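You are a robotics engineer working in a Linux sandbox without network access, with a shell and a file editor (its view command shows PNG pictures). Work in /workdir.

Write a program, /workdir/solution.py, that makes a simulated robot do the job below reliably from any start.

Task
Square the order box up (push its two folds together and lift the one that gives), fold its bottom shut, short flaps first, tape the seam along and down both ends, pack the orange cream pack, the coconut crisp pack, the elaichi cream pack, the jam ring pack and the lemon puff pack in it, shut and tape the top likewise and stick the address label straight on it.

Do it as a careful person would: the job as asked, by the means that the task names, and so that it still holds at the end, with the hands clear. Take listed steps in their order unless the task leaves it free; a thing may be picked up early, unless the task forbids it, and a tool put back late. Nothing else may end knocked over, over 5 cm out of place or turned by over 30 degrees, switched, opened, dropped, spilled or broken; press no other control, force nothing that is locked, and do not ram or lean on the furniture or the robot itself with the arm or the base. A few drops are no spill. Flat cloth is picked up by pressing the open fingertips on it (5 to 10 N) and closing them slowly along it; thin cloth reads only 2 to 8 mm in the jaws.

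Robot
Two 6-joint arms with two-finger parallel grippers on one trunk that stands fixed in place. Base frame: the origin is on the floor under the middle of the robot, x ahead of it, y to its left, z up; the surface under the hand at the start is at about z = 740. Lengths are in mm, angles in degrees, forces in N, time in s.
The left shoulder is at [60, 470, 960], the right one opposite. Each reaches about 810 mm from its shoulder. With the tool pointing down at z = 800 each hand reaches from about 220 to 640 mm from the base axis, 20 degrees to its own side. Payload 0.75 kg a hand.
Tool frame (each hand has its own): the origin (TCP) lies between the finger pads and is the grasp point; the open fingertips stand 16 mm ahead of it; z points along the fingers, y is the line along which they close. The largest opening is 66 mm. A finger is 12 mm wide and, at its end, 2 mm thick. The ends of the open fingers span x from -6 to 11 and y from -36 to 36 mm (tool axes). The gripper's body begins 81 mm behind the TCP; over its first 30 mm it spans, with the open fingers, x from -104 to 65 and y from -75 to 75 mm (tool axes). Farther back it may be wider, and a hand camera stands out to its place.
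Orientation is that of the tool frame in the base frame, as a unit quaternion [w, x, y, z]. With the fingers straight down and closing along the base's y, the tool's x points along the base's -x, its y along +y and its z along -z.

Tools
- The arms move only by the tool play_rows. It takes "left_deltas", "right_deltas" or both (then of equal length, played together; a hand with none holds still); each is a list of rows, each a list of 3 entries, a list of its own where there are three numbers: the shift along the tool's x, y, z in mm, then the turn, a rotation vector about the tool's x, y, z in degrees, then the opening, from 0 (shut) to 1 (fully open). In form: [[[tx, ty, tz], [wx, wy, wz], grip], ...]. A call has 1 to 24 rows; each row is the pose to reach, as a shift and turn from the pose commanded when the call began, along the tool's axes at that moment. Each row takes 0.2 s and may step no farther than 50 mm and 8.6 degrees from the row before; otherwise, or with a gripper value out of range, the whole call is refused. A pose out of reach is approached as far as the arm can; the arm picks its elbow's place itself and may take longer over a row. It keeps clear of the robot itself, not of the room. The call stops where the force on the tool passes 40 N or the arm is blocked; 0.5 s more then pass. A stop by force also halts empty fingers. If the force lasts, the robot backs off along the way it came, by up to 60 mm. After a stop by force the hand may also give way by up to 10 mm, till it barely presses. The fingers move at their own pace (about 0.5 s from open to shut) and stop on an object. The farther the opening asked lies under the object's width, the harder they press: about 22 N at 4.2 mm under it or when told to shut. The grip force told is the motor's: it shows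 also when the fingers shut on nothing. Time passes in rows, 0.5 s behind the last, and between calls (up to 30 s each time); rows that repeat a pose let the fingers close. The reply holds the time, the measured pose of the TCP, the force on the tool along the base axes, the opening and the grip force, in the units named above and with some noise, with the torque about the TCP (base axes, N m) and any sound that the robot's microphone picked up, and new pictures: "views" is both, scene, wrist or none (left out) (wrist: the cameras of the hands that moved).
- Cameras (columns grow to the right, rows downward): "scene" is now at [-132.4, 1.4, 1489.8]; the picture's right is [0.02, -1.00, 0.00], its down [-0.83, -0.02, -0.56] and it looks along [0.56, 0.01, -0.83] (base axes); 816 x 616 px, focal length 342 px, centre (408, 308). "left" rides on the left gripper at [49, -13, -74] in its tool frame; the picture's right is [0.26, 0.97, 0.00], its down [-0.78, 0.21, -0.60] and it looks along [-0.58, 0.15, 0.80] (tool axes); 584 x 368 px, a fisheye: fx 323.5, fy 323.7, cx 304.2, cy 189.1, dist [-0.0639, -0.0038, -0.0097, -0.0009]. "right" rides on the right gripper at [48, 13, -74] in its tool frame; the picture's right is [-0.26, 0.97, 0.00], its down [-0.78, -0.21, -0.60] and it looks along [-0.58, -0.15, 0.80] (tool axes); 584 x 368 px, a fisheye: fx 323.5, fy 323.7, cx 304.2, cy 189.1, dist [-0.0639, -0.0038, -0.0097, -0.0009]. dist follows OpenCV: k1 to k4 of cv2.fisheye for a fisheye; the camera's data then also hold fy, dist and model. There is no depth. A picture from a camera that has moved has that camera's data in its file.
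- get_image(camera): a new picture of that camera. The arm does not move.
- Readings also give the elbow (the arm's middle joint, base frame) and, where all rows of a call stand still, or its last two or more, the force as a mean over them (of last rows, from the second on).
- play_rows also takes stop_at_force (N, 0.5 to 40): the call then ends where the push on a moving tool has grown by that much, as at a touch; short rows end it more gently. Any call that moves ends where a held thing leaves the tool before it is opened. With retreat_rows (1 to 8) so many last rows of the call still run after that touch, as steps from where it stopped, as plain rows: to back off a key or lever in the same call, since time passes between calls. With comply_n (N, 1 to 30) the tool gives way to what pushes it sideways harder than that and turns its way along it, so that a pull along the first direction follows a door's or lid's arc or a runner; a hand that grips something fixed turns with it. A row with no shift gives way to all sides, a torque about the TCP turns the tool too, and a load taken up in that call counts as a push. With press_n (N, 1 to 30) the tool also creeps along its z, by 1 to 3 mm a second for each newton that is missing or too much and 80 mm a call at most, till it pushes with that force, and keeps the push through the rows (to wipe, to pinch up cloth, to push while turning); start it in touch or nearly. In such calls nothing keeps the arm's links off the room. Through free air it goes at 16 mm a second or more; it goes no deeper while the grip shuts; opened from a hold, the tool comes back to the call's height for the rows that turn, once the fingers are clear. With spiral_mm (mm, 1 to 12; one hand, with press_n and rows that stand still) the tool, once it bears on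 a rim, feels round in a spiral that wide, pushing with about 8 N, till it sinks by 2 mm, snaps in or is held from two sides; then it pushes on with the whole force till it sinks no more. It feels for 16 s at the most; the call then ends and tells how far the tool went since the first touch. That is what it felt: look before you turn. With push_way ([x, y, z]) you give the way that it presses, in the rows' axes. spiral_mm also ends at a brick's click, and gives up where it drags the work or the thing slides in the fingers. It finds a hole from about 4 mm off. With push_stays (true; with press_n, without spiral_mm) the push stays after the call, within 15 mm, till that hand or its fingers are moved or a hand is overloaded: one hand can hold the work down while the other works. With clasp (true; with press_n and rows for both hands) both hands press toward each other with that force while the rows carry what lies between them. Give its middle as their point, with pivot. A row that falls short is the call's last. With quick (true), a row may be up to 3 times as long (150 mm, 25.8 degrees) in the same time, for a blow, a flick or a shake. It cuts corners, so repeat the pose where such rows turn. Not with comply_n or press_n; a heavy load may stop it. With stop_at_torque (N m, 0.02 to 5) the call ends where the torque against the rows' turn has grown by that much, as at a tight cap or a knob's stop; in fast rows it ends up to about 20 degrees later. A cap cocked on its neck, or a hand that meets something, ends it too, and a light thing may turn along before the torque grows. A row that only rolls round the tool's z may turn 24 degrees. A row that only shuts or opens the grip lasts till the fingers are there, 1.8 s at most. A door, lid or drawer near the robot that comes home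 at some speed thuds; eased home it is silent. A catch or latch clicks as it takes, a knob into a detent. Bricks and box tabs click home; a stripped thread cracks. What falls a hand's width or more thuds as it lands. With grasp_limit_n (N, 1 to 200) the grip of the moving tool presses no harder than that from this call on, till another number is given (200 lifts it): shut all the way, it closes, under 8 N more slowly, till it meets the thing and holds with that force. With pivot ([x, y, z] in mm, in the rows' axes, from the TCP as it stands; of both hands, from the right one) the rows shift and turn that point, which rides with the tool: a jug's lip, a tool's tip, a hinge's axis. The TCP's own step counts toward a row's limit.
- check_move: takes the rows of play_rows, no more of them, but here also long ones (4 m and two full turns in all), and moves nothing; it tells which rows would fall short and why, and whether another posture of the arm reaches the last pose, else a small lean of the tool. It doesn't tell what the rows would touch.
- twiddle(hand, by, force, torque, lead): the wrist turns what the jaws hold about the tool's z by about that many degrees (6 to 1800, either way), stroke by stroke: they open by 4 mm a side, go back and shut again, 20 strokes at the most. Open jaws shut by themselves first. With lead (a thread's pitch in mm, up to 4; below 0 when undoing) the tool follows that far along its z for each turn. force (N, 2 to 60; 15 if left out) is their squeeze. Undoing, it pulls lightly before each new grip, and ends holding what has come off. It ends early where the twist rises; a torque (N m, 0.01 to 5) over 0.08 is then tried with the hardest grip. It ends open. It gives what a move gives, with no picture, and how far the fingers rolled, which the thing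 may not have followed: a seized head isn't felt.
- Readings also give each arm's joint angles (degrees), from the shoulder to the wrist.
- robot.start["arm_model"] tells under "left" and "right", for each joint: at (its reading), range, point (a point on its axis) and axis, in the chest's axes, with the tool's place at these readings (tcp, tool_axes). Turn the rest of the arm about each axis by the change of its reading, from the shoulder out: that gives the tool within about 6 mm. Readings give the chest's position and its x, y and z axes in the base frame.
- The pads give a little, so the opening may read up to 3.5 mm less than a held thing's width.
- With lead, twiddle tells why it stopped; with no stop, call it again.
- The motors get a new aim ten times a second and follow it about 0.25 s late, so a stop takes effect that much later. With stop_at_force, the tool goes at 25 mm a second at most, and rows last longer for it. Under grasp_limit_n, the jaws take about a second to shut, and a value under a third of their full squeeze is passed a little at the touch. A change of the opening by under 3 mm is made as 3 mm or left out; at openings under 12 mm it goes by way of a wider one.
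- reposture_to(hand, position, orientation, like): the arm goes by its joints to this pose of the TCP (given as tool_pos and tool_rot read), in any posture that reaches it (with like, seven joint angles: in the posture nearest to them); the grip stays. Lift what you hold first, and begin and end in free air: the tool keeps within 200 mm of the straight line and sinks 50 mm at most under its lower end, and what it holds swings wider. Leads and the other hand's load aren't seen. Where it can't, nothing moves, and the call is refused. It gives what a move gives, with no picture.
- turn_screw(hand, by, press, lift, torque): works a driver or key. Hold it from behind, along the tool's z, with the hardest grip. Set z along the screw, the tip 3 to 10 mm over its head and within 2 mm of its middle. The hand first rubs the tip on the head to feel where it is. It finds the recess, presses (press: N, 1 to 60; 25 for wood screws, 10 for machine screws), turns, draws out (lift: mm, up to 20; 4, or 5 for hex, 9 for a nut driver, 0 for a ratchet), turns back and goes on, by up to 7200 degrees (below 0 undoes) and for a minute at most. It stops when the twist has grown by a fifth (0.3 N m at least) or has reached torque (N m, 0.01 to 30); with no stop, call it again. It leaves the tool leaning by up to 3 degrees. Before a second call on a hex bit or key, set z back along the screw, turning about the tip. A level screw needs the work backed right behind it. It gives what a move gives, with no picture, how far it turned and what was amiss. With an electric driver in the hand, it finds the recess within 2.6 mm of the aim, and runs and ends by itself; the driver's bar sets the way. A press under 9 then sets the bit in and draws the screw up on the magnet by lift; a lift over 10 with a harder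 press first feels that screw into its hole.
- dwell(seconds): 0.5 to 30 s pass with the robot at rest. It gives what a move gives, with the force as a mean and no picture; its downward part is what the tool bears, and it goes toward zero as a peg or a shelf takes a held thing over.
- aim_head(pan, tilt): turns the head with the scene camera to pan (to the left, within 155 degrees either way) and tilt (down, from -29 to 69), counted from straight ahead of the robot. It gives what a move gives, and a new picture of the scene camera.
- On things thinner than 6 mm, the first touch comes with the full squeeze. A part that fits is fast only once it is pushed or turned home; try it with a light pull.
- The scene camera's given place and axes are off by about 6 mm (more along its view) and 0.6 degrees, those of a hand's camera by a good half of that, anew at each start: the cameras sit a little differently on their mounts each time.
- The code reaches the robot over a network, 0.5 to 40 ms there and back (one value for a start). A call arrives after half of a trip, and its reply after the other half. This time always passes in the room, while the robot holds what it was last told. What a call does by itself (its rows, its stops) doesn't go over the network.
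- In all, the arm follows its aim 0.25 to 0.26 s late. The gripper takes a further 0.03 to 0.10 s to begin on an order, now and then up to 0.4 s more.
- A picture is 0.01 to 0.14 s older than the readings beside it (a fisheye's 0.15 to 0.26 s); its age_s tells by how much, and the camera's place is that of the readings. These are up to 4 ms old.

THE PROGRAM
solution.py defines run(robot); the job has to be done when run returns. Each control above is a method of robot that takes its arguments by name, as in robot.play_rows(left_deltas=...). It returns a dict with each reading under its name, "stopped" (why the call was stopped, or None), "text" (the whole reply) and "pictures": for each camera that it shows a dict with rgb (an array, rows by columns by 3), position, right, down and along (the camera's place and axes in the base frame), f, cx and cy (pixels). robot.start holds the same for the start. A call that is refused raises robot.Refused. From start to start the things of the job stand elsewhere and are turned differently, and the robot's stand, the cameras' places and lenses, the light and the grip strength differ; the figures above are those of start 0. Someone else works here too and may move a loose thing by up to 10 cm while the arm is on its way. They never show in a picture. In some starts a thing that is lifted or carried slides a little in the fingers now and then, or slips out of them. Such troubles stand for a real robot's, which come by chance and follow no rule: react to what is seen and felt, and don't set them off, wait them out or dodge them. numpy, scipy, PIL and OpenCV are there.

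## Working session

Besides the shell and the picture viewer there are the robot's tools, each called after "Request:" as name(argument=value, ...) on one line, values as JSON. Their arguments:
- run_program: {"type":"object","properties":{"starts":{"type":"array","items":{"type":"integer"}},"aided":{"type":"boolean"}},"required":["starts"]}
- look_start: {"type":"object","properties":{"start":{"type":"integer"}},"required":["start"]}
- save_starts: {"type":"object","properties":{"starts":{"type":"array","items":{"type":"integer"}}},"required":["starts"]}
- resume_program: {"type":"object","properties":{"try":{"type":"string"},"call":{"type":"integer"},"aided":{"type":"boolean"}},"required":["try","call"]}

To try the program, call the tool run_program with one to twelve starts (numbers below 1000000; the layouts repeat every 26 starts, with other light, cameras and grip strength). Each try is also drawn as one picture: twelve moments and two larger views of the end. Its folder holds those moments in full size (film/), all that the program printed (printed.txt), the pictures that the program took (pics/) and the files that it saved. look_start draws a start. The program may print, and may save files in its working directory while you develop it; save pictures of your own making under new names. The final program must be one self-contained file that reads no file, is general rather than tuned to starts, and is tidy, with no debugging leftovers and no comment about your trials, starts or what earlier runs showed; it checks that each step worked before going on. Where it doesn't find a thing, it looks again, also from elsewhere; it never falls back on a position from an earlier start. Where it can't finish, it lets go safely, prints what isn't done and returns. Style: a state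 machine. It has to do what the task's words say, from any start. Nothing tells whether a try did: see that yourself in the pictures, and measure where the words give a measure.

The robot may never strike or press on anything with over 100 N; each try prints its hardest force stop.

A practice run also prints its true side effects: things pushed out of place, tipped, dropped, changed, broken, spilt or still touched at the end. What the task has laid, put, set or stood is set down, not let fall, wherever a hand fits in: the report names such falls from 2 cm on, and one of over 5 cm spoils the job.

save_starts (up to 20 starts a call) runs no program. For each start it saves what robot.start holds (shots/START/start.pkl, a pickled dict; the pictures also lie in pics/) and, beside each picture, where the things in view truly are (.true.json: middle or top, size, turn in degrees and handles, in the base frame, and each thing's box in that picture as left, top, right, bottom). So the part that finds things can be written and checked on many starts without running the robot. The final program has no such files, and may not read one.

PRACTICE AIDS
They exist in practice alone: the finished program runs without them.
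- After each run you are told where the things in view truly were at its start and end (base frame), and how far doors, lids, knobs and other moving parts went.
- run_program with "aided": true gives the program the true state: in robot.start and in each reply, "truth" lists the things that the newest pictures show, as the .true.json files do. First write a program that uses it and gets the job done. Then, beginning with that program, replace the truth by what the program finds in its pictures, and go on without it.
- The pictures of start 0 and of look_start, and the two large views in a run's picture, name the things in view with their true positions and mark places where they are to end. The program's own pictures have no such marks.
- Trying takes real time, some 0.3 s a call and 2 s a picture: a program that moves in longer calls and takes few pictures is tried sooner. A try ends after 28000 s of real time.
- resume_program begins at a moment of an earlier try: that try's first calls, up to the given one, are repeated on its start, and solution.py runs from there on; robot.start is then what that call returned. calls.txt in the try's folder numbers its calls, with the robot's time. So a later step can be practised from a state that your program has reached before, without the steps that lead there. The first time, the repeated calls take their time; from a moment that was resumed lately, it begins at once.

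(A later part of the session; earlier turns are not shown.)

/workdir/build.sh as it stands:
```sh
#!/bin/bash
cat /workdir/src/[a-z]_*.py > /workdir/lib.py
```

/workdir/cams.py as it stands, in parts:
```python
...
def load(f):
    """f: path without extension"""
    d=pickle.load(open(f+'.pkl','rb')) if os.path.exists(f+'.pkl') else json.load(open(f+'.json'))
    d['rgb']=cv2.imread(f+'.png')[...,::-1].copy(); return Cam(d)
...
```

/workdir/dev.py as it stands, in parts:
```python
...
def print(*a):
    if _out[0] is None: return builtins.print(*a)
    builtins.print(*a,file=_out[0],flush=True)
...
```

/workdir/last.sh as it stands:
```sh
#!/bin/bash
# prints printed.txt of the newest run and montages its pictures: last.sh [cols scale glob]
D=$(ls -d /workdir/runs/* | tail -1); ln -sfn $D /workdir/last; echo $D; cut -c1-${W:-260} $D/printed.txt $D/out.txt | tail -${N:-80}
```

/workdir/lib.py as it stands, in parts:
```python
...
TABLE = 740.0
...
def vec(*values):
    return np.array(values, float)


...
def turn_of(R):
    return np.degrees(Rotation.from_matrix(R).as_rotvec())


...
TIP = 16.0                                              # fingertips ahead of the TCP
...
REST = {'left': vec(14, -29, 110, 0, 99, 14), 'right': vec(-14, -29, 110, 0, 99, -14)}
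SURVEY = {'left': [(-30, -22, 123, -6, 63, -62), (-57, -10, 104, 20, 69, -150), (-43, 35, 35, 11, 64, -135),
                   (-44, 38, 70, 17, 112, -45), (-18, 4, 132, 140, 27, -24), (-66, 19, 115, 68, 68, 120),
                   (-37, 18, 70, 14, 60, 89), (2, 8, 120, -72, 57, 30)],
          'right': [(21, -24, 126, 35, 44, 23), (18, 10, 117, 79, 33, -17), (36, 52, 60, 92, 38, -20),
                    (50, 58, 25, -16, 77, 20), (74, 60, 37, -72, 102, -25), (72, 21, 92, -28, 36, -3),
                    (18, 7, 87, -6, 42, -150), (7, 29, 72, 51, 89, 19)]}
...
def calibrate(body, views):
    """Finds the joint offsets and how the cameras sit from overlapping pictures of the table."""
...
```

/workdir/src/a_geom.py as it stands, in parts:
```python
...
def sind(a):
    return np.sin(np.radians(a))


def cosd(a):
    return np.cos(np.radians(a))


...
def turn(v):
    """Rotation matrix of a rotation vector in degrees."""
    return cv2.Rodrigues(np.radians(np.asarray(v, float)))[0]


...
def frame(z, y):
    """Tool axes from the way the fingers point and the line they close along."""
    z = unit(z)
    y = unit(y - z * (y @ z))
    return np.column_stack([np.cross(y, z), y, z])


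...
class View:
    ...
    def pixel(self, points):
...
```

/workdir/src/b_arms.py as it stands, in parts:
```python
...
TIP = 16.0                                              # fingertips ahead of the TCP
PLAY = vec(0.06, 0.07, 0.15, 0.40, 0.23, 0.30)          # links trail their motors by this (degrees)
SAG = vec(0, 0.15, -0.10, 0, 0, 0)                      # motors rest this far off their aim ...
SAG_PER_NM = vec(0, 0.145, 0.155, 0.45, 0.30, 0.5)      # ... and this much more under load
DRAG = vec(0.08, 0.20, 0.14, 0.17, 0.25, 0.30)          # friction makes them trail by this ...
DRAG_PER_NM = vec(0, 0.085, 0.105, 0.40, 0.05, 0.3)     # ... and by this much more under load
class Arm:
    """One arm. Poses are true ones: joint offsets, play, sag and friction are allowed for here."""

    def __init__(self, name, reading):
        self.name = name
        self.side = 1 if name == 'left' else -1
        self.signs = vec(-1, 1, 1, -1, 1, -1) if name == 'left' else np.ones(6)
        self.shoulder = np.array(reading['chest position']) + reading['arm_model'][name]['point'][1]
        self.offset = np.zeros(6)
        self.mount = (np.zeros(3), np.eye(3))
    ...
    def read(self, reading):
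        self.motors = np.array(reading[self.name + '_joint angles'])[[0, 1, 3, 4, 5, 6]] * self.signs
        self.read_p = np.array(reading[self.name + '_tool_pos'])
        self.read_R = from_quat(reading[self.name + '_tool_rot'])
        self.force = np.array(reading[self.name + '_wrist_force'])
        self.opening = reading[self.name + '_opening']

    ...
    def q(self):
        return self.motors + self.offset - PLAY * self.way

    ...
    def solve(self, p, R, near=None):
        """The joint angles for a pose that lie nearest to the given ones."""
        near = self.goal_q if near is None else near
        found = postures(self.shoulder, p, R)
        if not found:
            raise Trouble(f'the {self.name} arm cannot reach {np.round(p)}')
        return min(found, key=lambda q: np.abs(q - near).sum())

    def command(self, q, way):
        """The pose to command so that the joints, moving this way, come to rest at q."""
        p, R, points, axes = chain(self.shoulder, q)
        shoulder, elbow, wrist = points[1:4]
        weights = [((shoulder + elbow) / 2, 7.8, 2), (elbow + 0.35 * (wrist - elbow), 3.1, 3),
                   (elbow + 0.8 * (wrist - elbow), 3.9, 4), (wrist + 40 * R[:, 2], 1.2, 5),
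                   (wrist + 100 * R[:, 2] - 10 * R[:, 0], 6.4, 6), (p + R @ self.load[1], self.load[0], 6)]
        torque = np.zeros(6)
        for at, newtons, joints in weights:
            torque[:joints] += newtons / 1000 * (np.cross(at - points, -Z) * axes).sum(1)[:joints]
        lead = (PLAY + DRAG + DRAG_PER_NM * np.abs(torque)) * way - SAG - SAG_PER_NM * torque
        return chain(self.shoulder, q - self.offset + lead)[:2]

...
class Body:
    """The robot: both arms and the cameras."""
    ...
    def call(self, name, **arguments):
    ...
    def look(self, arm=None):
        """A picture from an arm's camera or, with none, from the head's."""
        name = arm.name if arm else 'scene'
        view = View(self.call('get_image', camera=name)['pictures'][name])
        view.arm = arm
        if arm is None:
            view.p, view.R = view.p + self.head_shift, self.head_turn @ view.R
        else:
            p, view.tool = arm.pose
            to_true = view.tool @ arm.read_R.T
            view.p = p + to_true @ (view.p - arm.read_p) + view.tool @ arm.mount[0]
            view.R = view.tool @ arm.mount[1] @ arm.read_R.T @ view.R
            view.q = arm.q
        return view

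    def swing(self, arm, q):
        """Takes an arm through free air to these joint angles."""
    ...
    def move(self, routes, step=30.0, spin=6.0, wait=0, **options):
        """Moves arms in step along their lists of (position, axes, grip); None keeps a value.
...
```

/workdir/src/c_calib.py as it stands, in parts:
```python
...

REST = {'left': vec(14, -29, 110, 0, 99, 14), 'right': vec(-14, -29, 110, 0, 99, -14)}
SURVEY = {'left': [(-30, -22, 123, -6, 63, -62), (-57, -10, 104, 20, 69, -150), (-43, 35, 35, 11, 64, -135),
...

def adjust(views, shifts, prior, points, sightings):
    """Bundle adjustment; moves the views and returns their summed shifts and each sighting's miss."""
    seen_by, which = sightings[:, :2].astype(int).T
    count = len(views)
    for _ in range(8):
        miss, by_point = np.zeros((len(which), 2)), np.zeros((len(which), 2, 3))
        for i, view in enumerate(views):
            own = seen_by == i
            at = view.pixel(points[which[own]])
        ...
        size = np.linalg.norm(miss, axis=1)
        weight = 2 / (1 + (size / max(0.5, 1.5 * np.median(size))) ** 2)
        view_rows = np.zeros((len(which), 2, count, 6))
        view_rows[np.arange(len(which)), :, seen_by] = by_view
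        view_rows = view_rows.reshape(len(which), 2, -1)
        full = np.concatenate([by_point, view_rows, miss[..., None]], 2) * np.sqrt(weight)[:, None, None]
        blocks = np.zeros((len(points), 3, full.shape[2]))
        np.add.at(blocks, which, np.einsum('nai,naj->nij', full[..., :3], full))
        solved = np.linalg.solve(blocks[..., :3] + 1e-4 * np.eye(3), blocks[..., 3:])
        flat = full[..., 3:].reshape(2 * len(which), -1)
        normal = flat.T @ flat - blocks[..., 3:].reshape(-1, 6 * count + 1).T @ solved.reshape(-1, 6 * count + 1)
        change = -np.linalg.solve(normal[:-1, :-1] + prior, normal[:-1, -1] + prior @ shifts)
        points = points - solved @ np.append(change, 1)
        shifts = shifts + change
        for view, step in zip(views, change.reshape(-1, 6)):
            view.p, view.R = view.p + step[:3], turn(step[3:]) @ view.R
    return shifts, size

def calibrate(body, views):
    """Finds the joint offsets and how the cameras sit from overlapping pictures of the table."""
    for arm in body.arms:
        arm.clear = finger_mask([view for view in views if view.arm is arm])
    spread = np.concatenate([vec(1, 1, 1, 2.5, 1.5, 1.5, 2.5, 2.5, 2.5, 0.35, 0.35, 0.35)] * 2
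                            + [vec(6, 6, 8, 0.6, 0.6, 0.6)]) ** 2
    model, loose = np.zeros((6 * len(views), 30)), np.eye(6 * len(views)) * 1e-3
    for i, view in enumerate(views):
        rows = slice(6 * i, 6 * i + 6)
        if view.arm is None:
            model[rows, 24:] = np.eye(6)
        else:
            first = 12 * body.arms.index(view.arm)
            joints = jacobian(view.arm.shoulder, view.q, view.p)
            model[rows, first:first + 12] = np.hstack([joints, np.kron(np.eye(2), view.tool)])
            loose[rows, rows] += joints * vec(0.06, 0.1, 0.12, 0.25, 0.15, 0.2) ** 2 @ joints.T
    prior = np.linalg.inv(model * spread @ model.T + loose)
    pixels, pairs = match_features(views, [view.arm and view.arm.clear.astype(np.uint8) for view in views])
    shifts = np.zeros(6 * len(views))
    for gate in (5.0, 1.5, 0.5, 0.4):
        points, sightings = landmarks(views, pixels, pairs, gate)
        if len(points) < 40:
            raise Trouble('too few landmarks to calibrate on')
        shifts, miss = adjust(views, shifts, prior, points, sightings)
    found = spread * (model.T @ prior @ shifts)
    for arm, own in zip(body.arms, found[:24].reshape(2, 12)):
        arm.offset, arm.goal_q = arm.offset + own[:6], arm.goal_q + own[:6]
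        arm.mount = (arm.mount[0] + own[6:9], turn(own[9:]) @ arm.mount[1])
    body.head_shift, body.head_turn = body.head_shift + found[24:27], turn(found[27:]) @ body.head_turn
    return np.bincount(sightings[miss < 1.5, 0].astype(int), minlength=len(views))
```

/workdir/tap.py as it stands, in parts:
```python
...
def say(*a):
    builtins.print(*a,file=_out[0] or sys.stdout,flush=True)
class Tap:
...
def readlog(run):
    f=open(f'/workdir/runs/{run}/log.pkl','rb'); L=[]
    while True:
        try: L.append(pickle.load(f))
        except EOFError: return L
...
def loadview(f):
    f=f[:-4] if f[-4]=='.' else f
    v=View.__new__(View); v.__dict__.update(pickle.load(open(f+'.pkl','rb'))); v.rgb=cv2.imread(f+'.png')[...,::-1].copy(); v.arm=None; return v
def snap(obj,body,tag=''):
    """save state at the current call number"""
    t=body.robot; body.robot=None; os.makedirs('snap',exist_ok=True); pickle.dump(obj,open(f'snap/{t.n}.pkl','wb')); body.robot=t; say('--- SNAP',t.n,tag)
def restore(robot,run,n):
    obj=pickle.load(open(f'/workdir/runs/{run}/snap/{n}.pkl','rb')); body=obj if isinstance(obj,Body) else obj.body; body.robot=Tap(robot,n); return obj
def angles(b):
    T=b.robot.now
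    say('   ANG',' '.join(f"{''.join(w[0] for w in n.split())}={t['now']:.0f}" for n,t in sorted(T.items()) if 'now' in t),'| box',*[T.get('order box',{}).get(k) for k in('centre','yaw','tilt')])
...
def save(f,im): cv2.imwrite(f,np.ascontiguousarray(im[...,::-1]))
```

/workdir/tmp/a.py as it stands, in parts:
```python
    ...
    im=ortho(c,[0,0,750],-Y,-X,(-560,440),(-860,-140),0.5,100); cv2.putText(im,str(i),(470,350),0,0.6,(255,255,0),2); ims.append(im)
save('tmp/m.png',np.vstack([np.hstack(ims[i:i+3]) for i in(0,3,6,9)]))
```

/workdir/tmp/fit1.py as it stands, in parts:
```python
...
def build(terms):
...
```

```bash
cd /workdir; python3 - <<'E'
import re
s=open('src/b_arms.py').read()
s=s.replace("""        name = arm.name if arm else 'scene'
        view =""","""        name = arm.name if arm else 'scene'
        self.call('dwell', seconds=0.5)
        view =""")
s=s.replace("            view.q = arm.q\n","            view.q, view.way = arm.q, arm.way\n")
s=s.replace("PLAY = vec(0.06, 0.07, 0.15, 0.40, 0.23, 0.30)","PLAY = vec(0, 0, 0, 0, 0, 0)")
open('src/b_arms.py','w').write(s)
E
./build.sh
cat > solution.py <<'E'
import sys; sys.path.insert(0,'/workdir')
from tap import *
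def run(robot):
    b=Body(Tap(robot)); b.call('aim_head',pan=0,tilt=52)
    for a in b.arms: b.swing(a,REST[a.name])
    views=[b.look()]
    for a in b.arms:
        for i,q in enumerate(SURVEY[a.name]):
            b.swing(a,vec(*q)); views.append(b.look(a))
        b.swing(a,REST[a.name])
    t=time.time(); say(calibrate(b,views),time.time()-t)
    np.set_printoptions(precision=2)
    for a in b.arms: say('CAL',a.name,a.offset,a.mount[0],turn_of(a.mount[1]))
    say('CAL head',b.head_shift,turn_of(b.head_turn))
    b.look(); snap(b,b,'calibrated')
E
```

```text
(no output)
```

Request:
run_program(starts=[1], aided=true)

```text
start 1: the program ran to its end; ended at 65 s after 57 calls; force stops 0; side effects: none; picture: runs/015_start1/film.png
truly, at the start (base frame, mm): order box middle [421.0, 104.0, 742.0], turned -84.0 degrees; orange cream pack middle [313.0, 355.0, 766.0], turned -84.0 degrees; order box inside top [374.0, 99.0, 833.0], turned -84.0 degrees; coconut crisp pack middle [376.0, 367.0, 766.0], turned -87.0 degrees; elaichi cream pack middle [440.0, 367.0, 766.0], turned -83.0 degrees; jam ring pack middle [503.0, 379.0, 766.0], turned -86.0 degrees; lemon puff pack middle [568.0, 379.0, 766.0], turned -84.0 degrees; address label middle [637.0, -190.0, 815.0], turned -90.0 degrees; order box back bottom flap middle [340.0, -85.0, 752.0], turned to 0.0 degrees (shut 90.0, open 0.0); order box back wall middle [438.0, -75.0, 752.0], turned to 178.0 degrees (shut 90.0, open 0.0); order box front bottom flap middle [322.0, 94.0, 742.0], turned to 0.0 degrees (shut 90.0, open 0.0); order box left bottom flap middle [322.0, 135.0, 749.0], turned to 0.0 degrees (shut 90.0, open 0.0); order box left wall middle [417.0, 144.0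, 749.0], turned to 2.0 degrees (shut 90.0, open 0.0); order tray middle [440.0, 370.0, 746.0], turned -85.0 degrees; order box back top flap middle [537.0, -65.0, 752.0], turned to 0.0 degrees (shut 90.0, open 0.0); order box front top flap middle [519.0, 114.0, 742.0], turned to 0.0 degrees (shut 90.0, open 0.0)
truly, at the end (base frame, mm): order box middle [421.0, 104.0, 742.0], turned -84.0 degrees; orange cream pack middle [313.0, 355.0, 766.0], turned -84.0 degrees; order box inside top [374.0, 99.0, 833.0], turned -84.0 degrees; coconut crisp pack middle [376.0, 367.0, 766.0], turned -87.0 degrees; elaichi cream pack middle [440.0, 367.0, 766.0], turned -83.0 degrees; jam ring pack middle [503.0, 379.0, 766.0], turned -86.0 degrees; lemon puff pack middle [568.0, 379.0, 766.0], turned -84.0 degrees; address label middle [637.0, -190.0, 815.0], turned -90.0 degrees; red tape gun middle [423.0, -327.0, 769.0], turned -9.0 degrees; order tray middle [440.0, 370.0, 746.0], turned -85.0 degrees
truly, parts that move: order box back bottom flap turns from 90 (shut) to 0 (open) degrees: 0 at the start, 0 to 0 on the way, 0 at the end; order box back wall turns from 90 (shut) to 0 (open) degrees: 178 at the start, 178 to 178 on the way, 178 at the end; order box front bottom flap turns from 90 (shut) to 0 (open) degrees: 0 at the start, 0 to 0 on the way, 0 at the end; order box left bottom flap turns from 90 (shut) to 0 (open) degrees: 0 at the start, 0 to 0 on the way, 0 at the end; order box left wall turns from 90 (shut) to 0 (open) degrees: 2 at the start, 2 to 2 on the way, 2 at the end; order box back top flap turns from 90 (shut) to 0 (open) degrees: 0 at the start, 0 to 0 on the way, 0 at the end; order box front top flap turns from 90 (shut) to 0 (open)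 degrees: 0 at the start, 0 to 0 on the way, 0 at the end; order box left top flap turns from 90 (shut) to 0 (open) degrees: 0 at the start, 0 to 0 on the way, 0 at the end
```

```bash
cd /workdir; N=5 ./last.sh; cat > tmp/t.py <<'E'
import sys; sys.path.insert(0,'/workdir')
from tap import *
import glob, lib, inspect
np.set_printoptions(precision=2)
run=sys.argv[1]
src=inspect.getsource(lib.calibrate).replace("+ [vec(6, 6, 8, 0.6, 0.6, 0.6)])","+ [vec(6, 6, 8, 0.6, 0.6, 0.6),np.full(6,.3)])").replace("len(views), 30)","len(views), 36)").replace("model[rows, 24:]","model[rows, 24:30]").replace("found[27:]","found[27:30]").replace("            loose[rows, rows] +=","            model[rows,30:]=-joints*view.way\n            loose[rows, rows] +=").replace("    return np.bincount","    print('PLAY',found[30:],'miss',np.median(miss)); r=(shifts-model@found).reshape(-1,6); print('res',r.std(0)); body.points=points\n    return np.bincount")
exec(src,lib.__dict__)
class R: start=readlog(run)[0]['r']
b=Body(R); V=[]
for f in sorted(glob.glob(f'/workdir/runs/{run}/p/*.pkl'))[:17]:
    v=loadview(f); v.arm={'left':b.left,'right':b.right}.get(v.name); V.append(v)
lib.calibrate(b,V)
for a in b.arms: say('CAL',a.name,a.offset,a.mount[0],turn_of(a.mount[1]))
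P=b.points; c=np.array(R.start['truth'][[t['name'] for t in R.start['truth']].index('address label')]['centre'])
k=np.linalg.norm(P[:,:2]-c[:2],axis=1)<35; print('label z',k.sum(),np.percentile(P[k,2],[25,50,75]))
k=P[:,2]<765; print('low',np.histogram(P[k,2],np.arange(720,766,2)))
E
python3 tmp/t.py $(basename $(readlink last))
```

```text
/workdir/runs/015_start1
CAL left [ 0.74 -0.79  0.34 -2.41 -0.4   0.47] [-0.38 -0.01  1.61] [-0.06  0.05  0.02]
CAL right [-0.75 -0.36 -0.17  2.04  0.47  0.97] [ 1.04  2.93 -2.02] [0.18 0.1  0.01]
CAL head [-6.86 -3.94 -1.1 ] [-0.39 -0.17 -0.45]
57 look scene
--- SNAP 57 calibrated
PLAY [-0.    0.01 -0.   -0.06 -0.02  0.01] miss 0.22326477016153995
res [0.2  0.16 0.4  0.09 0.06 0.04]
CAL left [ 0.74 -0.81  0.32 -2.38 -0.39  0.48] [-0.3  -0.04  1.54] [-0.06  0.06  0.03]
CAL right [-0.76 -0.39 -0.17  2.01  0.45  0.96] [ 1.08  2.97 -2.13] [0.18 0.11 0.01]
label z 38 [820.08 820.74 821.26]
low (array([ 0,  0,  0,  0,  0,  2,  2,  2,  3, 20, 13, 25, 62, 51, 45, 35, 28, 19, 21, 14, 13, 20]), array([720, 722, 724, 726, 728, 730, 732, 734, 736, 738, 740, 742, 744, 746, 748, 750, 752, 754, 756, 758, 760, 762, 764]))
```

```bash
cd /workdir; python3 - <<'E'
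s=open('src/b_arms.py').read()
a=s.index("PLAY = vec"); b=s.index("SAG = vec")
s=s[:a]+"FLEX_PER_NM = vec(0, 0, 0, 0, 0, 0)                     # links give by this under load, unseen by the motors (degrees)\n"+s[b:]
s=s.replace("return self.motors + self.offset - PLAY * self.way","return self.motors + self.offset + FLEX_PER_NM * self.torque(self.motors)")
s=s.replace('''    def command(self, q, way):
        """The pose to command so that the joints, moving this way, come to rest at q."""
''','''    def torque(self, q):
        """What the weight of the arm and its load puts on each joint (N m)."""
''')
s=s.replace('''        lead = (PLAY + DRAG + DRAG_PER_NM * np.abs(torque)) * way - SAG - SAG_PER_NM * torque
''','''        return torque

    def command(self, q, way):
        """The pose to command so that the joints, moving this way, come to rest at q."""
        torque = self.torque(q)
        lead = (DRAG + DRAG_PER_NM * np.abs(torque)) * way - SAG - (SAG_PER_NM + FLEX_PER_NM) * torque
''')
s=s.replace("joint offsets, play, sag","joint offsets, flex, sag")
open('src/b_arms.py','w').write(s)
E
./build.sh; cat > tmp/t.py <<'E'
import sys; sys.path.insert(0,'/workdir')
from tap import *
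import glob, lib, inspect
np.set_printoptions(precision=3)
run=sys.argv[1]
src=inspect.getsource(lib.calibrate).replace("+ [vec(6, 6, 8, 0.6, 0.6, 0.6)])","+ [vec(6, 6, 8, 0.6, 0.6, 0.6),SP])").replace("len(views), 30)","len(views), 36)").replace("model[rows, 24:]","model[rows, 24:30]").replace("found[27:]","found[27:30]").replace("            loose[rows, rows] +=","            model[rows,30:]=joints*view.arm.torque(view.q)\n            loose[rows, rows] +=").replace("    return np.bincount","    print('FLEX',found[30:],'miss',np.median(miss)); r=(shifts-model@found).reshape(-1,6); print('res',r.std(0)); body.points=points\n    return np.bincount").replace("vec(0.06, 0.1, 0.12, 0.25, 0.15, 0.2)","vec(0.03, 0.03, 0.03, 0.05, 0.05, 0.05)")
exec(src,lib.__dict__)
class R: start=readlog(run)[0]['r']
for lib.SP in(np.full(6,1e-4),vec(1e-4,.3,.3,1,1,1)):
  b=Body(R); V=[]
  for f in sorted(glob.glob(f'/workdir/runs/{run}/p/*.pkl'))[:17]:
    v=loadview(f); v.arm={'left':b.left,'right':b.right}.get(v.name); V.append(v)
  lib.calibrate(b,V)
  for a in b.arms: say('CAL',a.name,a.offset,a.mount[0],turn_of(a.mount[1]))
  P=b.points; c=np.array(R.start['truth'][[t['name'] for t in R.start['truth']].index('address label')]['centre'])
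  k=np.linalg.norm(P[:,:2]-c[:2],axis=1)<35; print('label z',k.sum(),np.percentile(P[k,2],[25,50,75]))
  k=P[:,2]<765; print('low',np.histogram(P[k,2],np.arange(720,766,2))[0])
E
python3 tmp/t.py 015_start1
```

```text
FLEX [ 0.  0. -0. -0. -0.  0.] miss 0.22497042242337978
res [0.079 0.056 0.114 0.027 0.028 0.023]
CAL left [ 0.766 -0.482  0.216 -2.418 -0.456  0.456] [-0.282  0.053  1.894] [-0.077  0.074  0.018]
CAL right [-0.819 -0.315 -0.055  2.     0.415  1.016] [ 0.904  2.914 -1.573] [0.09  0.077 0.013]
label z 40 [816.914 817.741 818.308]
low [ 0  0  0  3  2  2  7 11 15 24 53 65 43 36 21 25 16 21 15 18  8  9]
FLEX [ 0.     0.012 -0.021 -0.17  -0.069  0.041] miss 0.22403206117097105
res [0.075 0.072 0.104 0.03  0.02  0.026]
CAL left [ 0.742 -0.686  0.33  -2.41  -0.435  0.468] [-0.241  0.04   1.686] [-0.094  0.058  0.018]
CAL right [-0.819 -0.481  0.02   1.982  0.461  0.991] [ 1.052  3.055 -1.908] [0.119 0.047 0.009]
label z 40 [818.171 819.072 819.548]
low [ 0  0  0  0  3  3  0  9 16 11 28 62 58 39 35 23 21 20 17 15 15  8]
```

```bash
cd /workdir; python3 - <<'E'
s=open('src/b_arms.py').read()
a=s.index("FLEX_PER_NM = vec"); b=s.index("SAG = vec")
s=s[:a]+s[b:]
s=s.replace(" + FLEX_PER_NM * self.torque(self.motors)","").replace("(SAG_PER_NM + FLEX_PER_NM)","SAG_PER_NM").replace("joint offsets, flex, sag","joint offsets, sag").replace("view.q, view.way = arm.q, arm.way","view.q = arm.q")
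open('src/b_arms.py','w').write(s)
s=open('src/c_calib.py').read()
s=s.replace("vec(0.06, 0.1, 0.12, 0.25, 0.15, 0.2)","vec(0.03, 0.03, 0.03, 0.05, 0.05, 0.05)")
s=s.replace("def adjust(views, shifts, prior, points, sightings):","def adjust(views, shifts, prior, points, sightings, on_label):")
s=s.replace("        solved = np.linalg","        blocks[on_label, 2, 2] += 0.3\n        blocks[on_label, 2, -1] += 0.3 * np.clip(points[on_label, 2] - LABEL_LEVEL, -5, 5)\n        solved = np.linalg")
s=s.replace("def calibrate(body, views):","def calibrate(body, views, label):")
s=s.replace("        shifts, miss = adjust(views, shifts, prior, points, sightings)","        on_label = (np.abs(points - label) < (45, 30, 8)).all(1) & (gate < 1)\n        shifts, miss = adjust(views, shifts, prior, points, sightings, on_label)")
s=s.replace("REST = {","LABEL_LEVEL = TABLE + 75\nREST = {")
open('src/c_calib.py','w').write(s)
E
./build.sh; cat > recal.py <<'E'
import sys; sys.path.insert(0,'/workdir')
from tap import *
import glob, lib, inspect
np.set_printoptions(precision=2)
run,n=sys.argv[1],int(sys.argv[2])
exec(inspect.getsource(lib.calibrate).replace("    return np.bincount","    body.points=points\n    return np.bincount"),lib.__dict__)
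b=pickle.load(open(f'runs/{run}/snap/{n}.pkl','rb')); V=[]; T={t['name']:t for t in readlog(run)[0]['r']['truth']}
for a in b.arms: a.goal_q=a.goal_q-a.offset; a.offset=np.zeros(6); a.mount=(np.zeros(3),np.eye(3))
b.head_shift,b.head_turn=np.zeros(3),np.eye(3)
for f in sorted(glob.glob(f'/workdir/runs/{run}/p/*.pkl'))[:17]:
    v=loadview(f); v.arm={'left':b.left,'right':b.right}.get(v.name); V.append(v)
c=np.array(T['address label']['centre']); lib.calibrate(b,V,c)
for a in b.arms: say('CAL',a.name,a.offset,a.mount[0],turn_of(a.mount[1]))
say('head',b.head_shift,turn_of(b.head_turn))
P=b.points; del b.points
k=np.linalg.norm(P[:,:2]-c[:2],axis=1)<35; print('label z',k.sum(),np.percentile(P[k,2],[25,50,75]))
k=P[:,2]<765; print('low',np.histogram(P[k,2],np.arange(720,766,2))[0])
pickle.dump(b,open(f'runs/{run}/snap/{n}.pkl','wb'))
def draw(v,pts,col=(0,255,255)):
    im=cv2.resize(v.rgb,None,fx=2,fy=2,interpolation=cv2.INTER_CUBIC)
    for u in v.pixel(pts): cv2.circle(im,(int(u[0]*2+1),int(u[1]*2+1)),2,col,-1)
    return im
t=T['address label']; Rl=turn(Z*t['yaw']); pts=[c+Rl@vec(i*38,j*57,0) for i in(-1,1) for j in(-1,1)]
t=T['order box']; ex,ey,_=turn(Z*(t['yaw']+90)).T; c=np.array(t['centre']); c[2]=0
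pts+=[c+ex*i*53+ey*j+Z*z for i in(-1,1) for j,z in((130,750),(-50,752),(-310,754))]+[c+ex*i*143+ey*j+Z*z for i in(-1,1) for j,z in((130,750),(-50,752),(-310,754))]
save('tmp/m.png',np.vstack([np.hstack([draw(V[0],pts)[300:668,400:1100],draw(V[15],pts)[200:568,350:1050]]),np.hstack([draw(V[7],pts)[:736,:700],draw(V[16],pts)[:736,200:900]])]))
E
python3 recal.py 015_start1 57
```

```text
CAL left [ 0.81 -0.29  0.18 -2.44 -0.48  0.47] [-0.27  0.03  1.92] [-0.1   0.08  0.02]
CAL right [-0.8  -0.17 -0.08  2.02  0.4   1.09] [ 0.69  2.85 -1.17] [0.06 0.06 0.02]
head [-5.28 -3.75 -2.07] [-0.36  0.02 -0.5 ]
label z 40 [814.84 815.57 816.28]
low [ 0  0  3  1  3  6 12 15 26 45 68 41 33 26 23 16 19 20 18  6  9  7]
```

View /workdir/tmp/m.png

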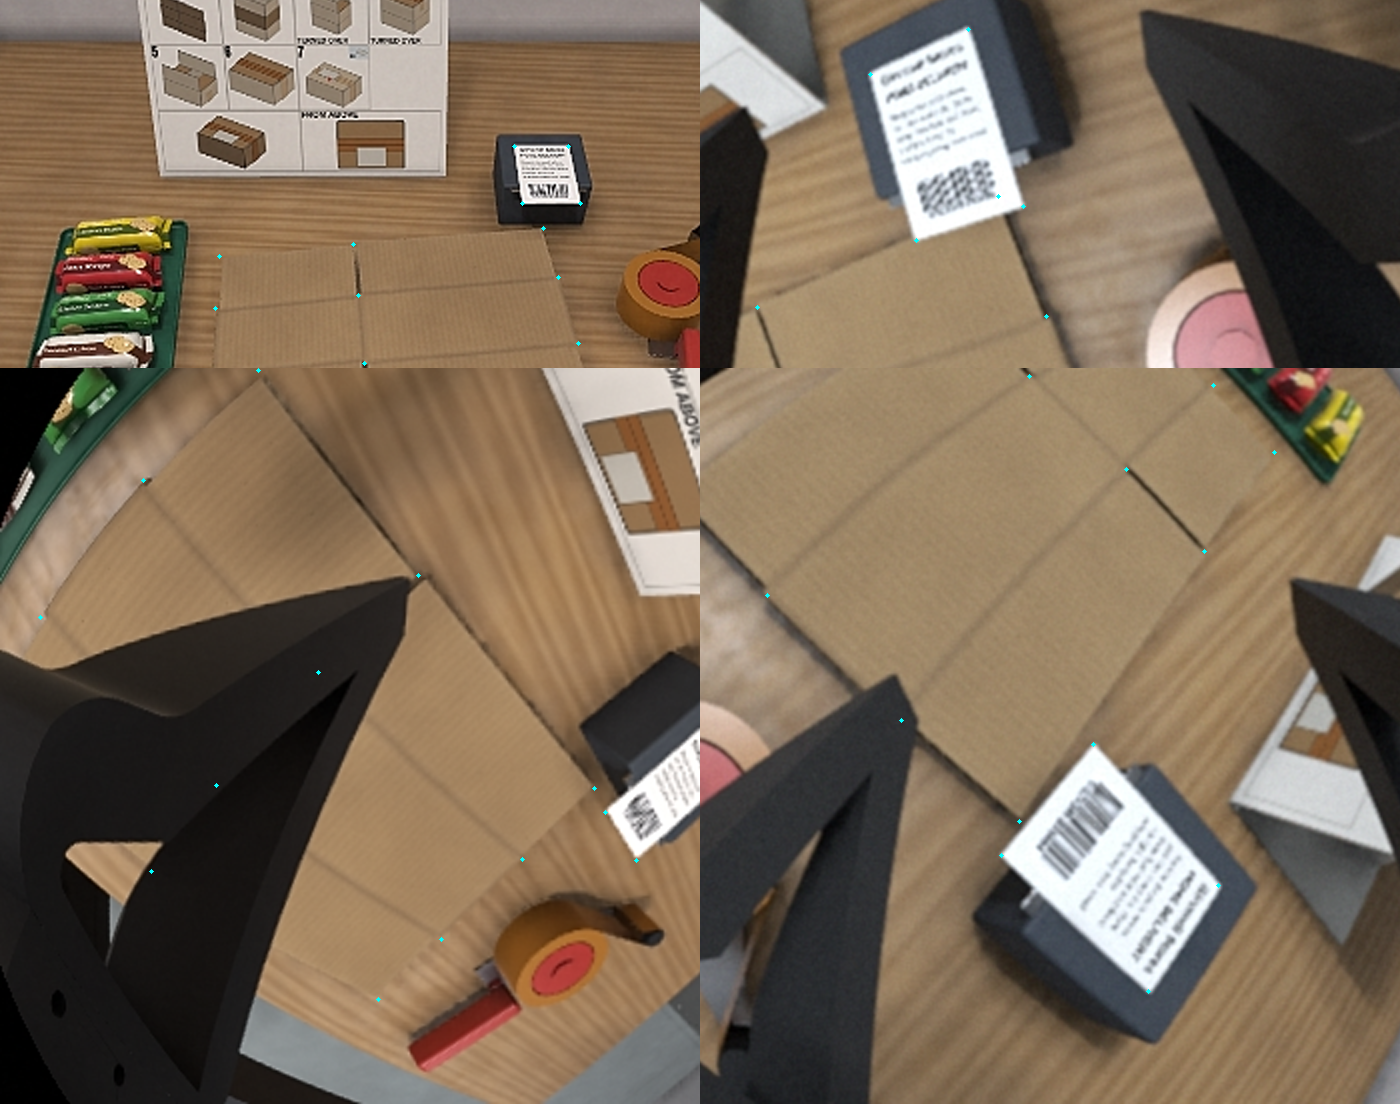

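```bash
cd /workdir
cat > tmp/lay.py <<'E'
import sys; sys.path.insert(0,'/workdir')
from tap import *
import glob,json
LAY={}
for s in range(20):
    T={}
    for f in glob.glob(f'/workdir/shots/{s}/pics/*.true.json'): T.update({t['name']:t for t in json.load(open(f))['things']})
    for f in glob.glob(f'/workdir/runs/010_start{s}/log.pkl'):
        for e in pickle.load(open(f,'rb')): T.update({t['name']:t for t in e['r'].get('truth') or []})
    LAY[s]=T
if __name__=='__main__':
  for s,T in LAY.items():
    t=T['order box']; c=vec(*t['centre']); B=turn(Z*(t['yaw']+90)); o=f"{s:2d} box {c[:2]} {t['yaw']+90:4.0f}"
    if 'red tape gun' in T:
        g=T['red tape gun']; G=turn(Z*g['yaw']); roll=B.T@(g['centre']+G@vec(34,7.5,0)-c); hd=B.T@(g['centre']+G@vec(-153,-6,0)-c); rl=B.T@(g['centre']+G@vec(141,-50,0)-c)
        o+=f" gun {g['centre'][:2]} {g['yaw']:4.0f} roll x {roll[0]:4.0f} gap {-310-roll[1]-55:4.0f} handle gap {-310-hd[1]:4.0f} roller {-310-rl[1]-12:4.0f}"
    if 'order tray' in T:
        r=T['order tray']; o+=f" tray {r['centre'][:2]} {r['yaw']+90:3.0f} gap {(B.T@(vec(*r['centre'])-c))[1]-130-85:3.0f}"
    if 'address label' in T: o+=f" label {T['address label']['centre'][:2]} {T['address label']['yaw']}"
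    print(o)
E
python3 tmp/lay.py
```

```text
 0 box [471.  92.]   -8 gun [474.0, -331.0]   -7 roll x   96 gap   45 handle gap  117 roller  144 tray [501.0, 392.0]  -5 gap  86 label [687.0, -190.0] -90.0
 1 box [421. 104.]    6 gun [423.0, -327.0]   -9 roll x   -8 gap   65 handle gap   85 roller  192 tray [440.0, 370.0]   5 gap  48 label [637.0, -190.0] -90.0
 2 box [467. 104.]    8 gun [454.0, -343.0]   -1 roll x  -40 gap   74 handle gap  113 roller  190 tray [495.0, 384.0]   5 gap  58 label [700.0, -188.0] -91.0
 3 box [458. 117.]    1 gun [472.0, -261.0]    6 roll x   41 gap    3 handle gap   87 roller   94 tray [505.0, 393.0]  -5 gap  60 label [698.0, -193.0] -91.0
 4 box [454. 129.]   -3 gun [471.0, -273.0]  -18 roll x   73 gap   37 handle gap   57 roller  163 tray [492.0, 384.0]   1 gap  42 label [687.0, -190.0] -90.0
 5 box [420. 103.]    0 tray [439.0, 369.0]   4 gap  51 label [637.0, -190.0] -90.0
 6 box [422. 193.]    2 gun [415.0, -268.0]  -25 roll x   11 gap  104 handle gap   86 roller  247 tray [452.0, 441.0]   5 gap  32 label [637.0, -140.0] -90.0
 7 box [406. 130.]  -10 gun [433.0, -251.0]   -9 roll x  127 gap   -3 handle gap   69 roller   96 tray [449.0, 423.0]   3 gap  81 label [660.0, -140.0] -95.0
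 8 box [454. 101.]    4 gun [466.0, -323.0]   -8 roll x   17 gap   59 handle gap   88 roller  180 tray [504.0, 377.0]   8 gap  57 label [680.0, -188.0] -90.0Traceback (most recent call last):
  File "/workdir/tmp/lay.py", line 13, in <module>
    t=T['order box']; c=vec(*t['centre']); B=turn(Z*(t['yaw']+90)); o=f"{s:2d} box {c[:2]} {t['yaw']+90:4.0f}"
      ~^^^^^^^^^^^^^
KeyError: 'order box'
```

```bash
cd /workdir; sed -i "s/    t=T\['order box'\]; c=/    if 'order box' not in T: continue\n    t=T['order box']; c=/" tmp/lay.py; python3 tmp/lay.py | tail -n +10
cat > solution.py <<'E'
import sys; sys.path.insert(0,'/workdir')
from tap import *
def tip(p,R,g=None): return (p-TIP*R[:,2],R,g)
def run(robot):
    b=restore(robot,'015_start1',57); L,R=b.arms
    t=b.robot.truth['order box']; c=vec(*t['centre']); c[2]=740; ex,ey,_=turn(Z*(t['yaw']+90)).T
    RL=lambda a: frame(-Z*cosd(a)-ey*sind(a),-ex); RR=lambda a: frame(-Z*cosd(a)+ey*sind(a),ex)
    Af=c+ey*130; Cf=c-ey*310
    for a,p,M in((L,Af+ey*20,RL(20)),(R,Cf-ey*20,RR(30))): b.swing(a,a.solve(*tip(p+Z*120,M)[:2]))
    b.move({L:[tip(Af+ey*20+Z*20,RL(20),.8),tip(Af+ey*20+Z*4,RL(20))],R:[tip(Cf-ey*20+Z*20,RR(30),.8),tip(Cf-ey*20+Z*4,RR(30))]},step=15)
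    b.look(L); b.look(R)
    for d in(10,5,2,0,-2,-4):
        b.move({L:[tip(Af+ey*d+Z*4,RL(20))],R:[tip(Cf-ey*d+Z*4,RR(30))]},step=3); angles(b)
    def at(th,sq=4):
        s=min(th,90)/90; a=Af-ey*100*s
        return tip(a-ey*sq+Z*4,RL(20+25*s)),tip(a-ey*(260+180*cosd(th)-sq)+Z*(4+176*(sind(th)-sind(2))),RR(30+10*s))
    def sweep(a0,a1):
        P=[at(th) for th in np.linspace(a0,a1,int(abs(a1-a0)/3)+2)[1:]]; b.move({L:[p[0] for p in P],R:[p[1] for p in P]}); angles(b)
    sweep(2,5); sweep(5,10); sweep(10,30); b.look(); sweep(30,60); b.look(); sweep(60,90); b.look(); snap(b,b)
    sweep(90,60); sweep(60,105); b.look(); sweep(105,60); b.look()
E
```

```text
10 box [467.  78.]   -1 gun [471.0, -302.0]  -12 roll x   45 gap   14 handle gap   47 roller  134 tray [485.0, 377.0]   1 gap  84 label [687.0, -190.0] -90.0
11 box [409. 113.]  -10 gun [409.0, -316.0]  -13 roll x  109 gap   52 handle gap  110 roller  158 tray [436.0, 370.0]   4 gap  43 label [637.0, -190.0] -90.0
12 box [468. 142.]   -7 gun [464.0, -318.0]  -15 roll x   87 gap   89 handle gap  132 roller  204 tray [486.0, 399.0]   2 gap  42 label [687.0, -190.0] -90.0
13 box [470. 173.]   -2 tray [491.0, 412.0]  -2 gap  25 label [692.0, -138.0] -92.0
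14 box [472. 136.]   -2 tray [506.0, 388.0]  -3 gap  38 label [687.0, -190.0] -90.0
15 box [418. 120.]    0 label [637.0, -190.0] -90.0
16 box [468. 170.]    0 gun [470.0, -203.0]   -5 roll x   37 gap    3 handle gap   56 roller  113 tray [498.0, 411.0]   1 gap  26 label [687.0, -140.0] -90.0
17 box [476.  76.]    1 label [684.0, -192.0] -87.0
18 box [407. 154.]    5 tray [443.0, 436.0]  -6 gap  63 label [672.0, -140.0] -90.0
```

Request:
resume_program(try="015_start1", call=57, aided=true)

```text
start 1: the program ran to its end; ended at 97 s after 31 calls; force stops 4, the hardest at 46 N; side effects: order pack2 is still touched; picture: runs/016_start1/film.png
truly, at the start (base frame, mm): order box middle [421.0, 104.0, 742.0], turned -84.0 degrees; orange cream pack middle [313.0, 355.0, 766.0], turned -84.0 degrees; order box inside top [374.0, 99.0, 833.0], turned -84.0 degrees; coconut crisp pack middle [376.0, 367.0, 766.0], turned -87.0 degrees; elaichi cream pack middle [440.0, 367.0, 766.0], turned -83.0 degrees; jam ring pack middle [503.0, 379.0, 766.0], turned -86.0 degrees; lemon puff pack middle [568.0, 379.0, 766.0], turned -84.0 degrees; address label middle [637.0, -190.0, 815.0], turned -90.0 degrees; order box back bottom flap middle [340.0, -85.0, 752.0], turned to 0.0 degrees (shut 90.0, open 0.0); order box back wall middle [438.0, -75.0, 752.0], turned to 178.0 degrees (shut 90.0, open 0.0); order box front bottom flap middle [322.0, 94.0, 742.0], turned to 0.0 degrees (shut 90.0, open 0.0); order box left bottom flap middle [322.0, 135.0, 749.0], turned to 0.0 degrees (shut 90.0, open 0.0); order box left wall middle [417.0, 144.0, 749.0], turned to 2.0 degrees (shut 90.0, open 0.0); order tray middle [440.0, 370.0, 746.0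], turned -85.0 degrees; order box back top flap middle [537.0, -65.0, 752.0], turned to 0.0 degrees (shut 90.0, open 0.0); order box front top flap middle [519.0, 114.0, 742.0], turned to 0.0 degrees (shut 90.0, open 0.0)
truly, at the end (base frame, mm): order box middle [429.0, 60.0, 742.0], turned -84.0 degrees; orange cream pack middle [322.0, 334.0, 766.0], turned -83.0 degrees; order box inside top [382.0, 55.0, 833.0], turned -84.0 degrees; coconut crisp pack middle [400.0, 321.0, 766.0], turned -84.0 degrees; elaichi cream pack middle [449.0, 348.0, 766.0], turned -82.0 degrees; jam ring pack middle [512.0, 361.0, 766.0], turned -84.0 degrees; lemon puff pack middle [576.0, 362.0, 766.0], turned -82.0 degrees; address label middle [637.0, -190.0, 815.0], turned -90.0 degrees; order box left wall middle [425.0, 100.0, 749.0], turned to 2.0 degrees (shut 90.0, open 0.0); order box left top flap middle [519.0, 110.0, 749.0], turned to 0.0 degrees (shut 90.0, open 0.0); order box front top flap middle [527.0, 70.0, 742.0], turned to 0.0 degrees (shut 90.0, open 0.0); order box left bottom flap middle [330.0, 90.0, 749.0], turned to 0.0 degrees (shut 90.0, open 0.0); order box front bottom flap middle [330.0, 50.0, 742.0], turned to 0.0 degrees (shut 90.0, open 0.0); order box back wall middle [447.0, -119.0, 752.0], turned to 178.0 degrees (shut 90.0, open 0.0); order box back top flap middle [546.0, -109.0, 752.0], turned to 0.0 degrees (shut 90.0, open 0.0); order box back bottom flap middle [349.0, -129.0, 752.0], turned to 0.0 degrees (shut 90.0, open 0.0)
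truly, parts that move: order box back bottom flap turns from 90 (shut) to 0 (open) degrees: 0 at the start, 0 to 0 on the way, 0 at the end; order box back wall turns from 90 (shut) to 0 (open) degrees: 178 at the start, 178 to 178 on the way, 178 at the end; order box front bottom flap turns from 90 (shut) to 0 (open) degrees: 0 at the start, 0 to 0 on the way, 0 at the end; order box left bottom flap turns from 90 (shut) to 0 (open) degrees: 0 at the start, 0 to 0 on the way, 0 at the end; order box left wall turns from 90 (shut) to 0 (open) degrees: 2 at the start, 2 to 2 on the way, 2 at the end; order box back top flap turns from 90 (shut) to 0 (open) degrees: 0 at the start, 0 to 0 on the way, 0 at the end; order box front top flap turns from 90 (shut) to 0 (open) degrees: 0 at the start, 0 to 0 on the way, 0 at the end; order box left top flap turns from 90 (shut) to 0 (open) degrees: 0 at the start, 0 to 0 on the way, 0 at the end
```

```bash
cd /workdir; ./last.sh
```

```text
/workdir/runs/016_start1
58 swing L [404.2 258.9 875.1] lag[-0.5  0.3  0. ] r[0.1 0.  0.1] F[ 1.5 -0.9  1.7] o66.0 q[ -23   13  113  -24   47 -103]  
59 swing R [ 455.6 -232.   874.2] lag[-0.7  0.1  0.3] r[ 0.   0.1 -0.1] F[-3.4 -0.9  1. ] o66.0 q[19 24 99 36 56 82]  
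60 L [403.  259.4 758.4] lag[-1.8  0.8 -0.7] r[ 0.3  0.1 -0.1] F[-0.2  0.4  0.6] o53.0 q[-23  29 117 -37  30 -87] | R [ 457.6 -231.2  764.6] lag[1.3 1.  6.7] r[ 0.1  0.  -0.6] F[-6.4 -3.  16.2] o53.4 q[ 19  38 101  45  44  69]  
62 look left
64 look right
65 L [405.9 249.1 758.5] lag[ 0.1  0.4 -0.5] r[0.2 0.2 0.5] F[-2.4  1.4  1. ] o53.0 q[-24  29 115 -36  30 -90] | R [ 462.8 -228.7  765. ] lag[ 7.5 -6.5  7.2] r[ 0.2  0.  -2.1] F[-4.3 -4.3 14.8] o53.1 q[ 19  38 100  45  43  71]  
   ANG bw=178 lbf=0 ltf=0 lw=2 rtf=-0 rw=2 | box [421.0, 104.0, 742.0] -84.0 0
66 L [406.9 244.9 759.2] lag[0.6 1.1 0.2] r[-0.   0.   0.5] F[-3.4  2.5  2.5] o52.9 q[-25  30 115 -36  30 -91] | R [ 464.  -225.2  765.1] lag[ 9.3 -8.   7.3] r[ 0.3 -0.3 -1.9] F[-4.2 -4.6 13.9] o53.1 q[19 38 99 45 43 71]  
   ANG bw=178 lbf=0 ltf=0 lw=2 rtf=-0 rw=2 | box [421.0, 104.0, 742.0] -84.0 0
67 L [408.4 242.8 759.4] lag[1.7 2.  0.4] r[ 0.1 -0.   0.5] F[-2.6  2.6  2.8] o53.1 q[-25  30 114 -36  30 -91] | R [ 464.5 -224.2  765. ] lag[ 10.1 -10.    7.2] r[ 0.3 -0.4 -2. ] F[-3.8 -6.3 14.6] o53.1 q[19 38 99 45 43 71]  
   ANG bw=178 lbf=0 ltf=0 lw=2 rtf=-0 rw=2 | box [422.0, 102.0, 742.0] -85.0 0
68 L [409.  241.1 759.7] lag[2.1 2.3 0.6] r[ 0.1 -0.1  0.6] F[-1.9  3.   3.3] o53.0 q[-25  30 114 -36  30 -92] | R [ 463.9 -220.9  764.8] lag[ 9.7 -8.7  7. ] r[ 0.3 -0.7 -1.4] F[-2.9 -4.6 12.3] o53.0 q[20 38 99 45 43 71]  
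   ANG bw=178 lbf=0 ltf=0 lw=2 rtf=-0 rw=2 | box [422.0, 101.0, 742.0] -85.0 0
69 L [409.  241.1 759.6] lag[1.9 4.4 0.5] r[ 0.1 -0.1  0.6] F[-3.3  4.   3.8] o53.1 q[-25  30 114 -35  30 -92] | R [ 464.4 -220.8  764.7] lag[ 10.4 -10.6   6.8] r[ 0.2 -0.8 -1.6] F[-5.9 -7.2 14.9] o53.4 q[20 38 99 45 43 71]  
   ANG bw=178 lbf=0 ltf=0 lw=2 rtf=-0 rw=2 | box [422.0, 101.0, 742.0] -85.0 0
70 L [409.2 241.1 759.5] lag[2.  6.3 0.4] r[0.2 0.1 0.5] F[-5.   7.1  5.3] o53.1 q[-25  30 114 -35  30 -92] | R [ 464.6 -220.5  764.7] lag[ 10.8 -12.3   6.9] r[ 0.2 -0.7 -1.7] F[ -6.1 -10.1  15.9] o53.5 q[20 38 99 45 43 71]  
   ANG bw=178 lbf=0 ltf=0 lw=2 rtf=-0 rw=2 | box [422.0, 101.0, 742.0] -85.0 0
71 L [413.3 236.6 759.8] lag[5.5 7.  0.9] r[ 0.  -0.7  0.2] F[-2.3  5.3  4.8] o53.1 q[-25  30 114 -39  29 -88] | R [ 459.4 -220.4  767.9] lag[ 5.1 -7.2  0.9] r[-0.1  0.  -1.3] F[ 4.2 -1.3 -1.5] o53.0 q[ 20  38 100  45  44  71]  
   ANG bw=178 lbf=0 ltf=0 lw=2 rtf=-0 rw=2 | box [424.0, 97.0, 742.0] -85.0 0
72 L [411.6 228.2 759.9] lag[3.3 3.7 1.2] r[ 0.3 -0.5  0.2] F[0.  2.5 3. ] o52.9 q[-26  31 113 -41  29 -87] | R [ 453.7 -216.3  781.5] lag[-1.   0.6 -0.6] r[-0.3 -0.1 -0.1] F[ 2.3  1.1 -2.5] o53.0 q[ 21  36 100  45  45  72]  
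   ANG bw=178 lbf=0 ltf=0 lw=2 rbf=-0 rtf=-0 rw=2 | box [424.0, 89.0, 742.0] -85.0 0
73 L [414.1 206.9 759.9] lag[3.6 3.2 1.9] r[ 0.1 -0.5  0.2] F[-2.1  2.   3.8] o53.0 q[-26  32 113 -54  29 -76] | R [ 455.2 -218.2  838.6] lag[ 0.4  0.1 -0.6] r[-0.3  0.2  0. ] F[-1.2  0.9 -0.8] o53.0 q[ 19  29 100  43  52  76]  
   ANG bw=178 lbf=0 ltf=0 lw=2 rbf=-0 rtf=-0 rw=2 | box [428.0, 70.0, 742.0] -84.0 0
75 look scene
76 L [429.5 177.5 775.4] lag[15.7  5.  18.5] r[-0.9 -1.2  2.4] F[-5.9  8.5 31.6] o53.0 q[-26  33 111 -71  31 -62] | R [ 450.9 -187.1  903.4] lag[-0.7 -0.5  0.3] r[ 0.   0.2 -0. ] F[-0.6 -1.  -2.5] o53.0 q[22 24 96 43 58 83]  
   ANG bw=178 fbf=0 ftf=0 lbf=0 ltf=0 lw=2 rbf=-0 rw=2 | box [429.0, 60.0, 742.0] -84.0 0
78 look scene
79 L [432.3 172.7 779.6] lag[-0.4  0.1  0. ] r[0.  0.1 0. ] F[ 0.1 -1.2  2.9] o53.0 q[-26  33 111 -74  32 -61] | R [ 451.3 -181.8  908.9] lag[-0.5 -0.2 -0.5] r[-0.2  0.1 -0.1] F[0.6 0.2 0.1] o53.0 q[23 23 95 43 58 84] stopped in row 3 (left hand): the force on
   ANG bw=178 fbf=0 ftf=0 lbf=0 ltf=0 lw=2 rbf=-0 rw=2 | box [429.0, 60.0, 742.0] -84.0 0
81 look scene
--- SNAP 81 
82 L [445.7 155.2 795.7] lag[ 0.1  0.6 -0. ] r[-0.  0.  0.] F[ 0.2 -0.8  1.2] o53.0 q[-26  34 109 -84  34 -53] | R [ 452.3 -150.3  929.5] lag[ 0.1 -0.4  0. ] r[-0.   0.1  0. ] F[2.1 0.8 0.2] o53.0 q[26 24 92 45 58 87] stopped in row 4 (left hand): the force on
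   ANG btf=0 bw=178 fbf=0 ftf=0 lbf=0 ltf=0 lw=2 rw=2 | box [429.0, 60.0, 742.0] -84.0 0
83 L [443.5 156.1 793. ] lag[0.3 0.4 0.5] r[ 0.1 -0.1  0. ] F[-0.6 -0.7  3.3] o53.0 q[-27  34 110 -82  33 -52] | R [ 448.6 -155.4  930.3] lag[-0.  -0.5  0. ] r[-0.1  0.1 -0.2] F[ 1.6  1.5 -0.1] o53.0 q[25 23 92 44 58 87] stopped in row 9 (left hand): the force
   ANG bw=178 fbf=0 ftf=0 lbf=0 ltf=0 lw=2 rw=2 | box [429.0, 60.0, 742.0] -84.0 0
85 look scene
86 L [446.2 151.5 798.3] lag[-0.1  0.2  0.2] r[0.  0.  0.1] F[ 1.3 -2.5  5. ] o53.0 q[-26  34 109 -85  35 -50] | R [ 448.2 -117.4  929.9] lag[-0.2 -0.4  0.2] r[-0.   0.1  0.1] F[ 4.4  1.4 -0.7] o53.0 q[29 26 88 44 56 91] stopped in row 4 (left hand): the force
   ANG btf=0 bw=178 fbf=0 ftf=0 lbf=0 ltf=0 lw=2 rw=2 | box [429.0, 60.0, 742.0] -84.0 0
88 look scene
```

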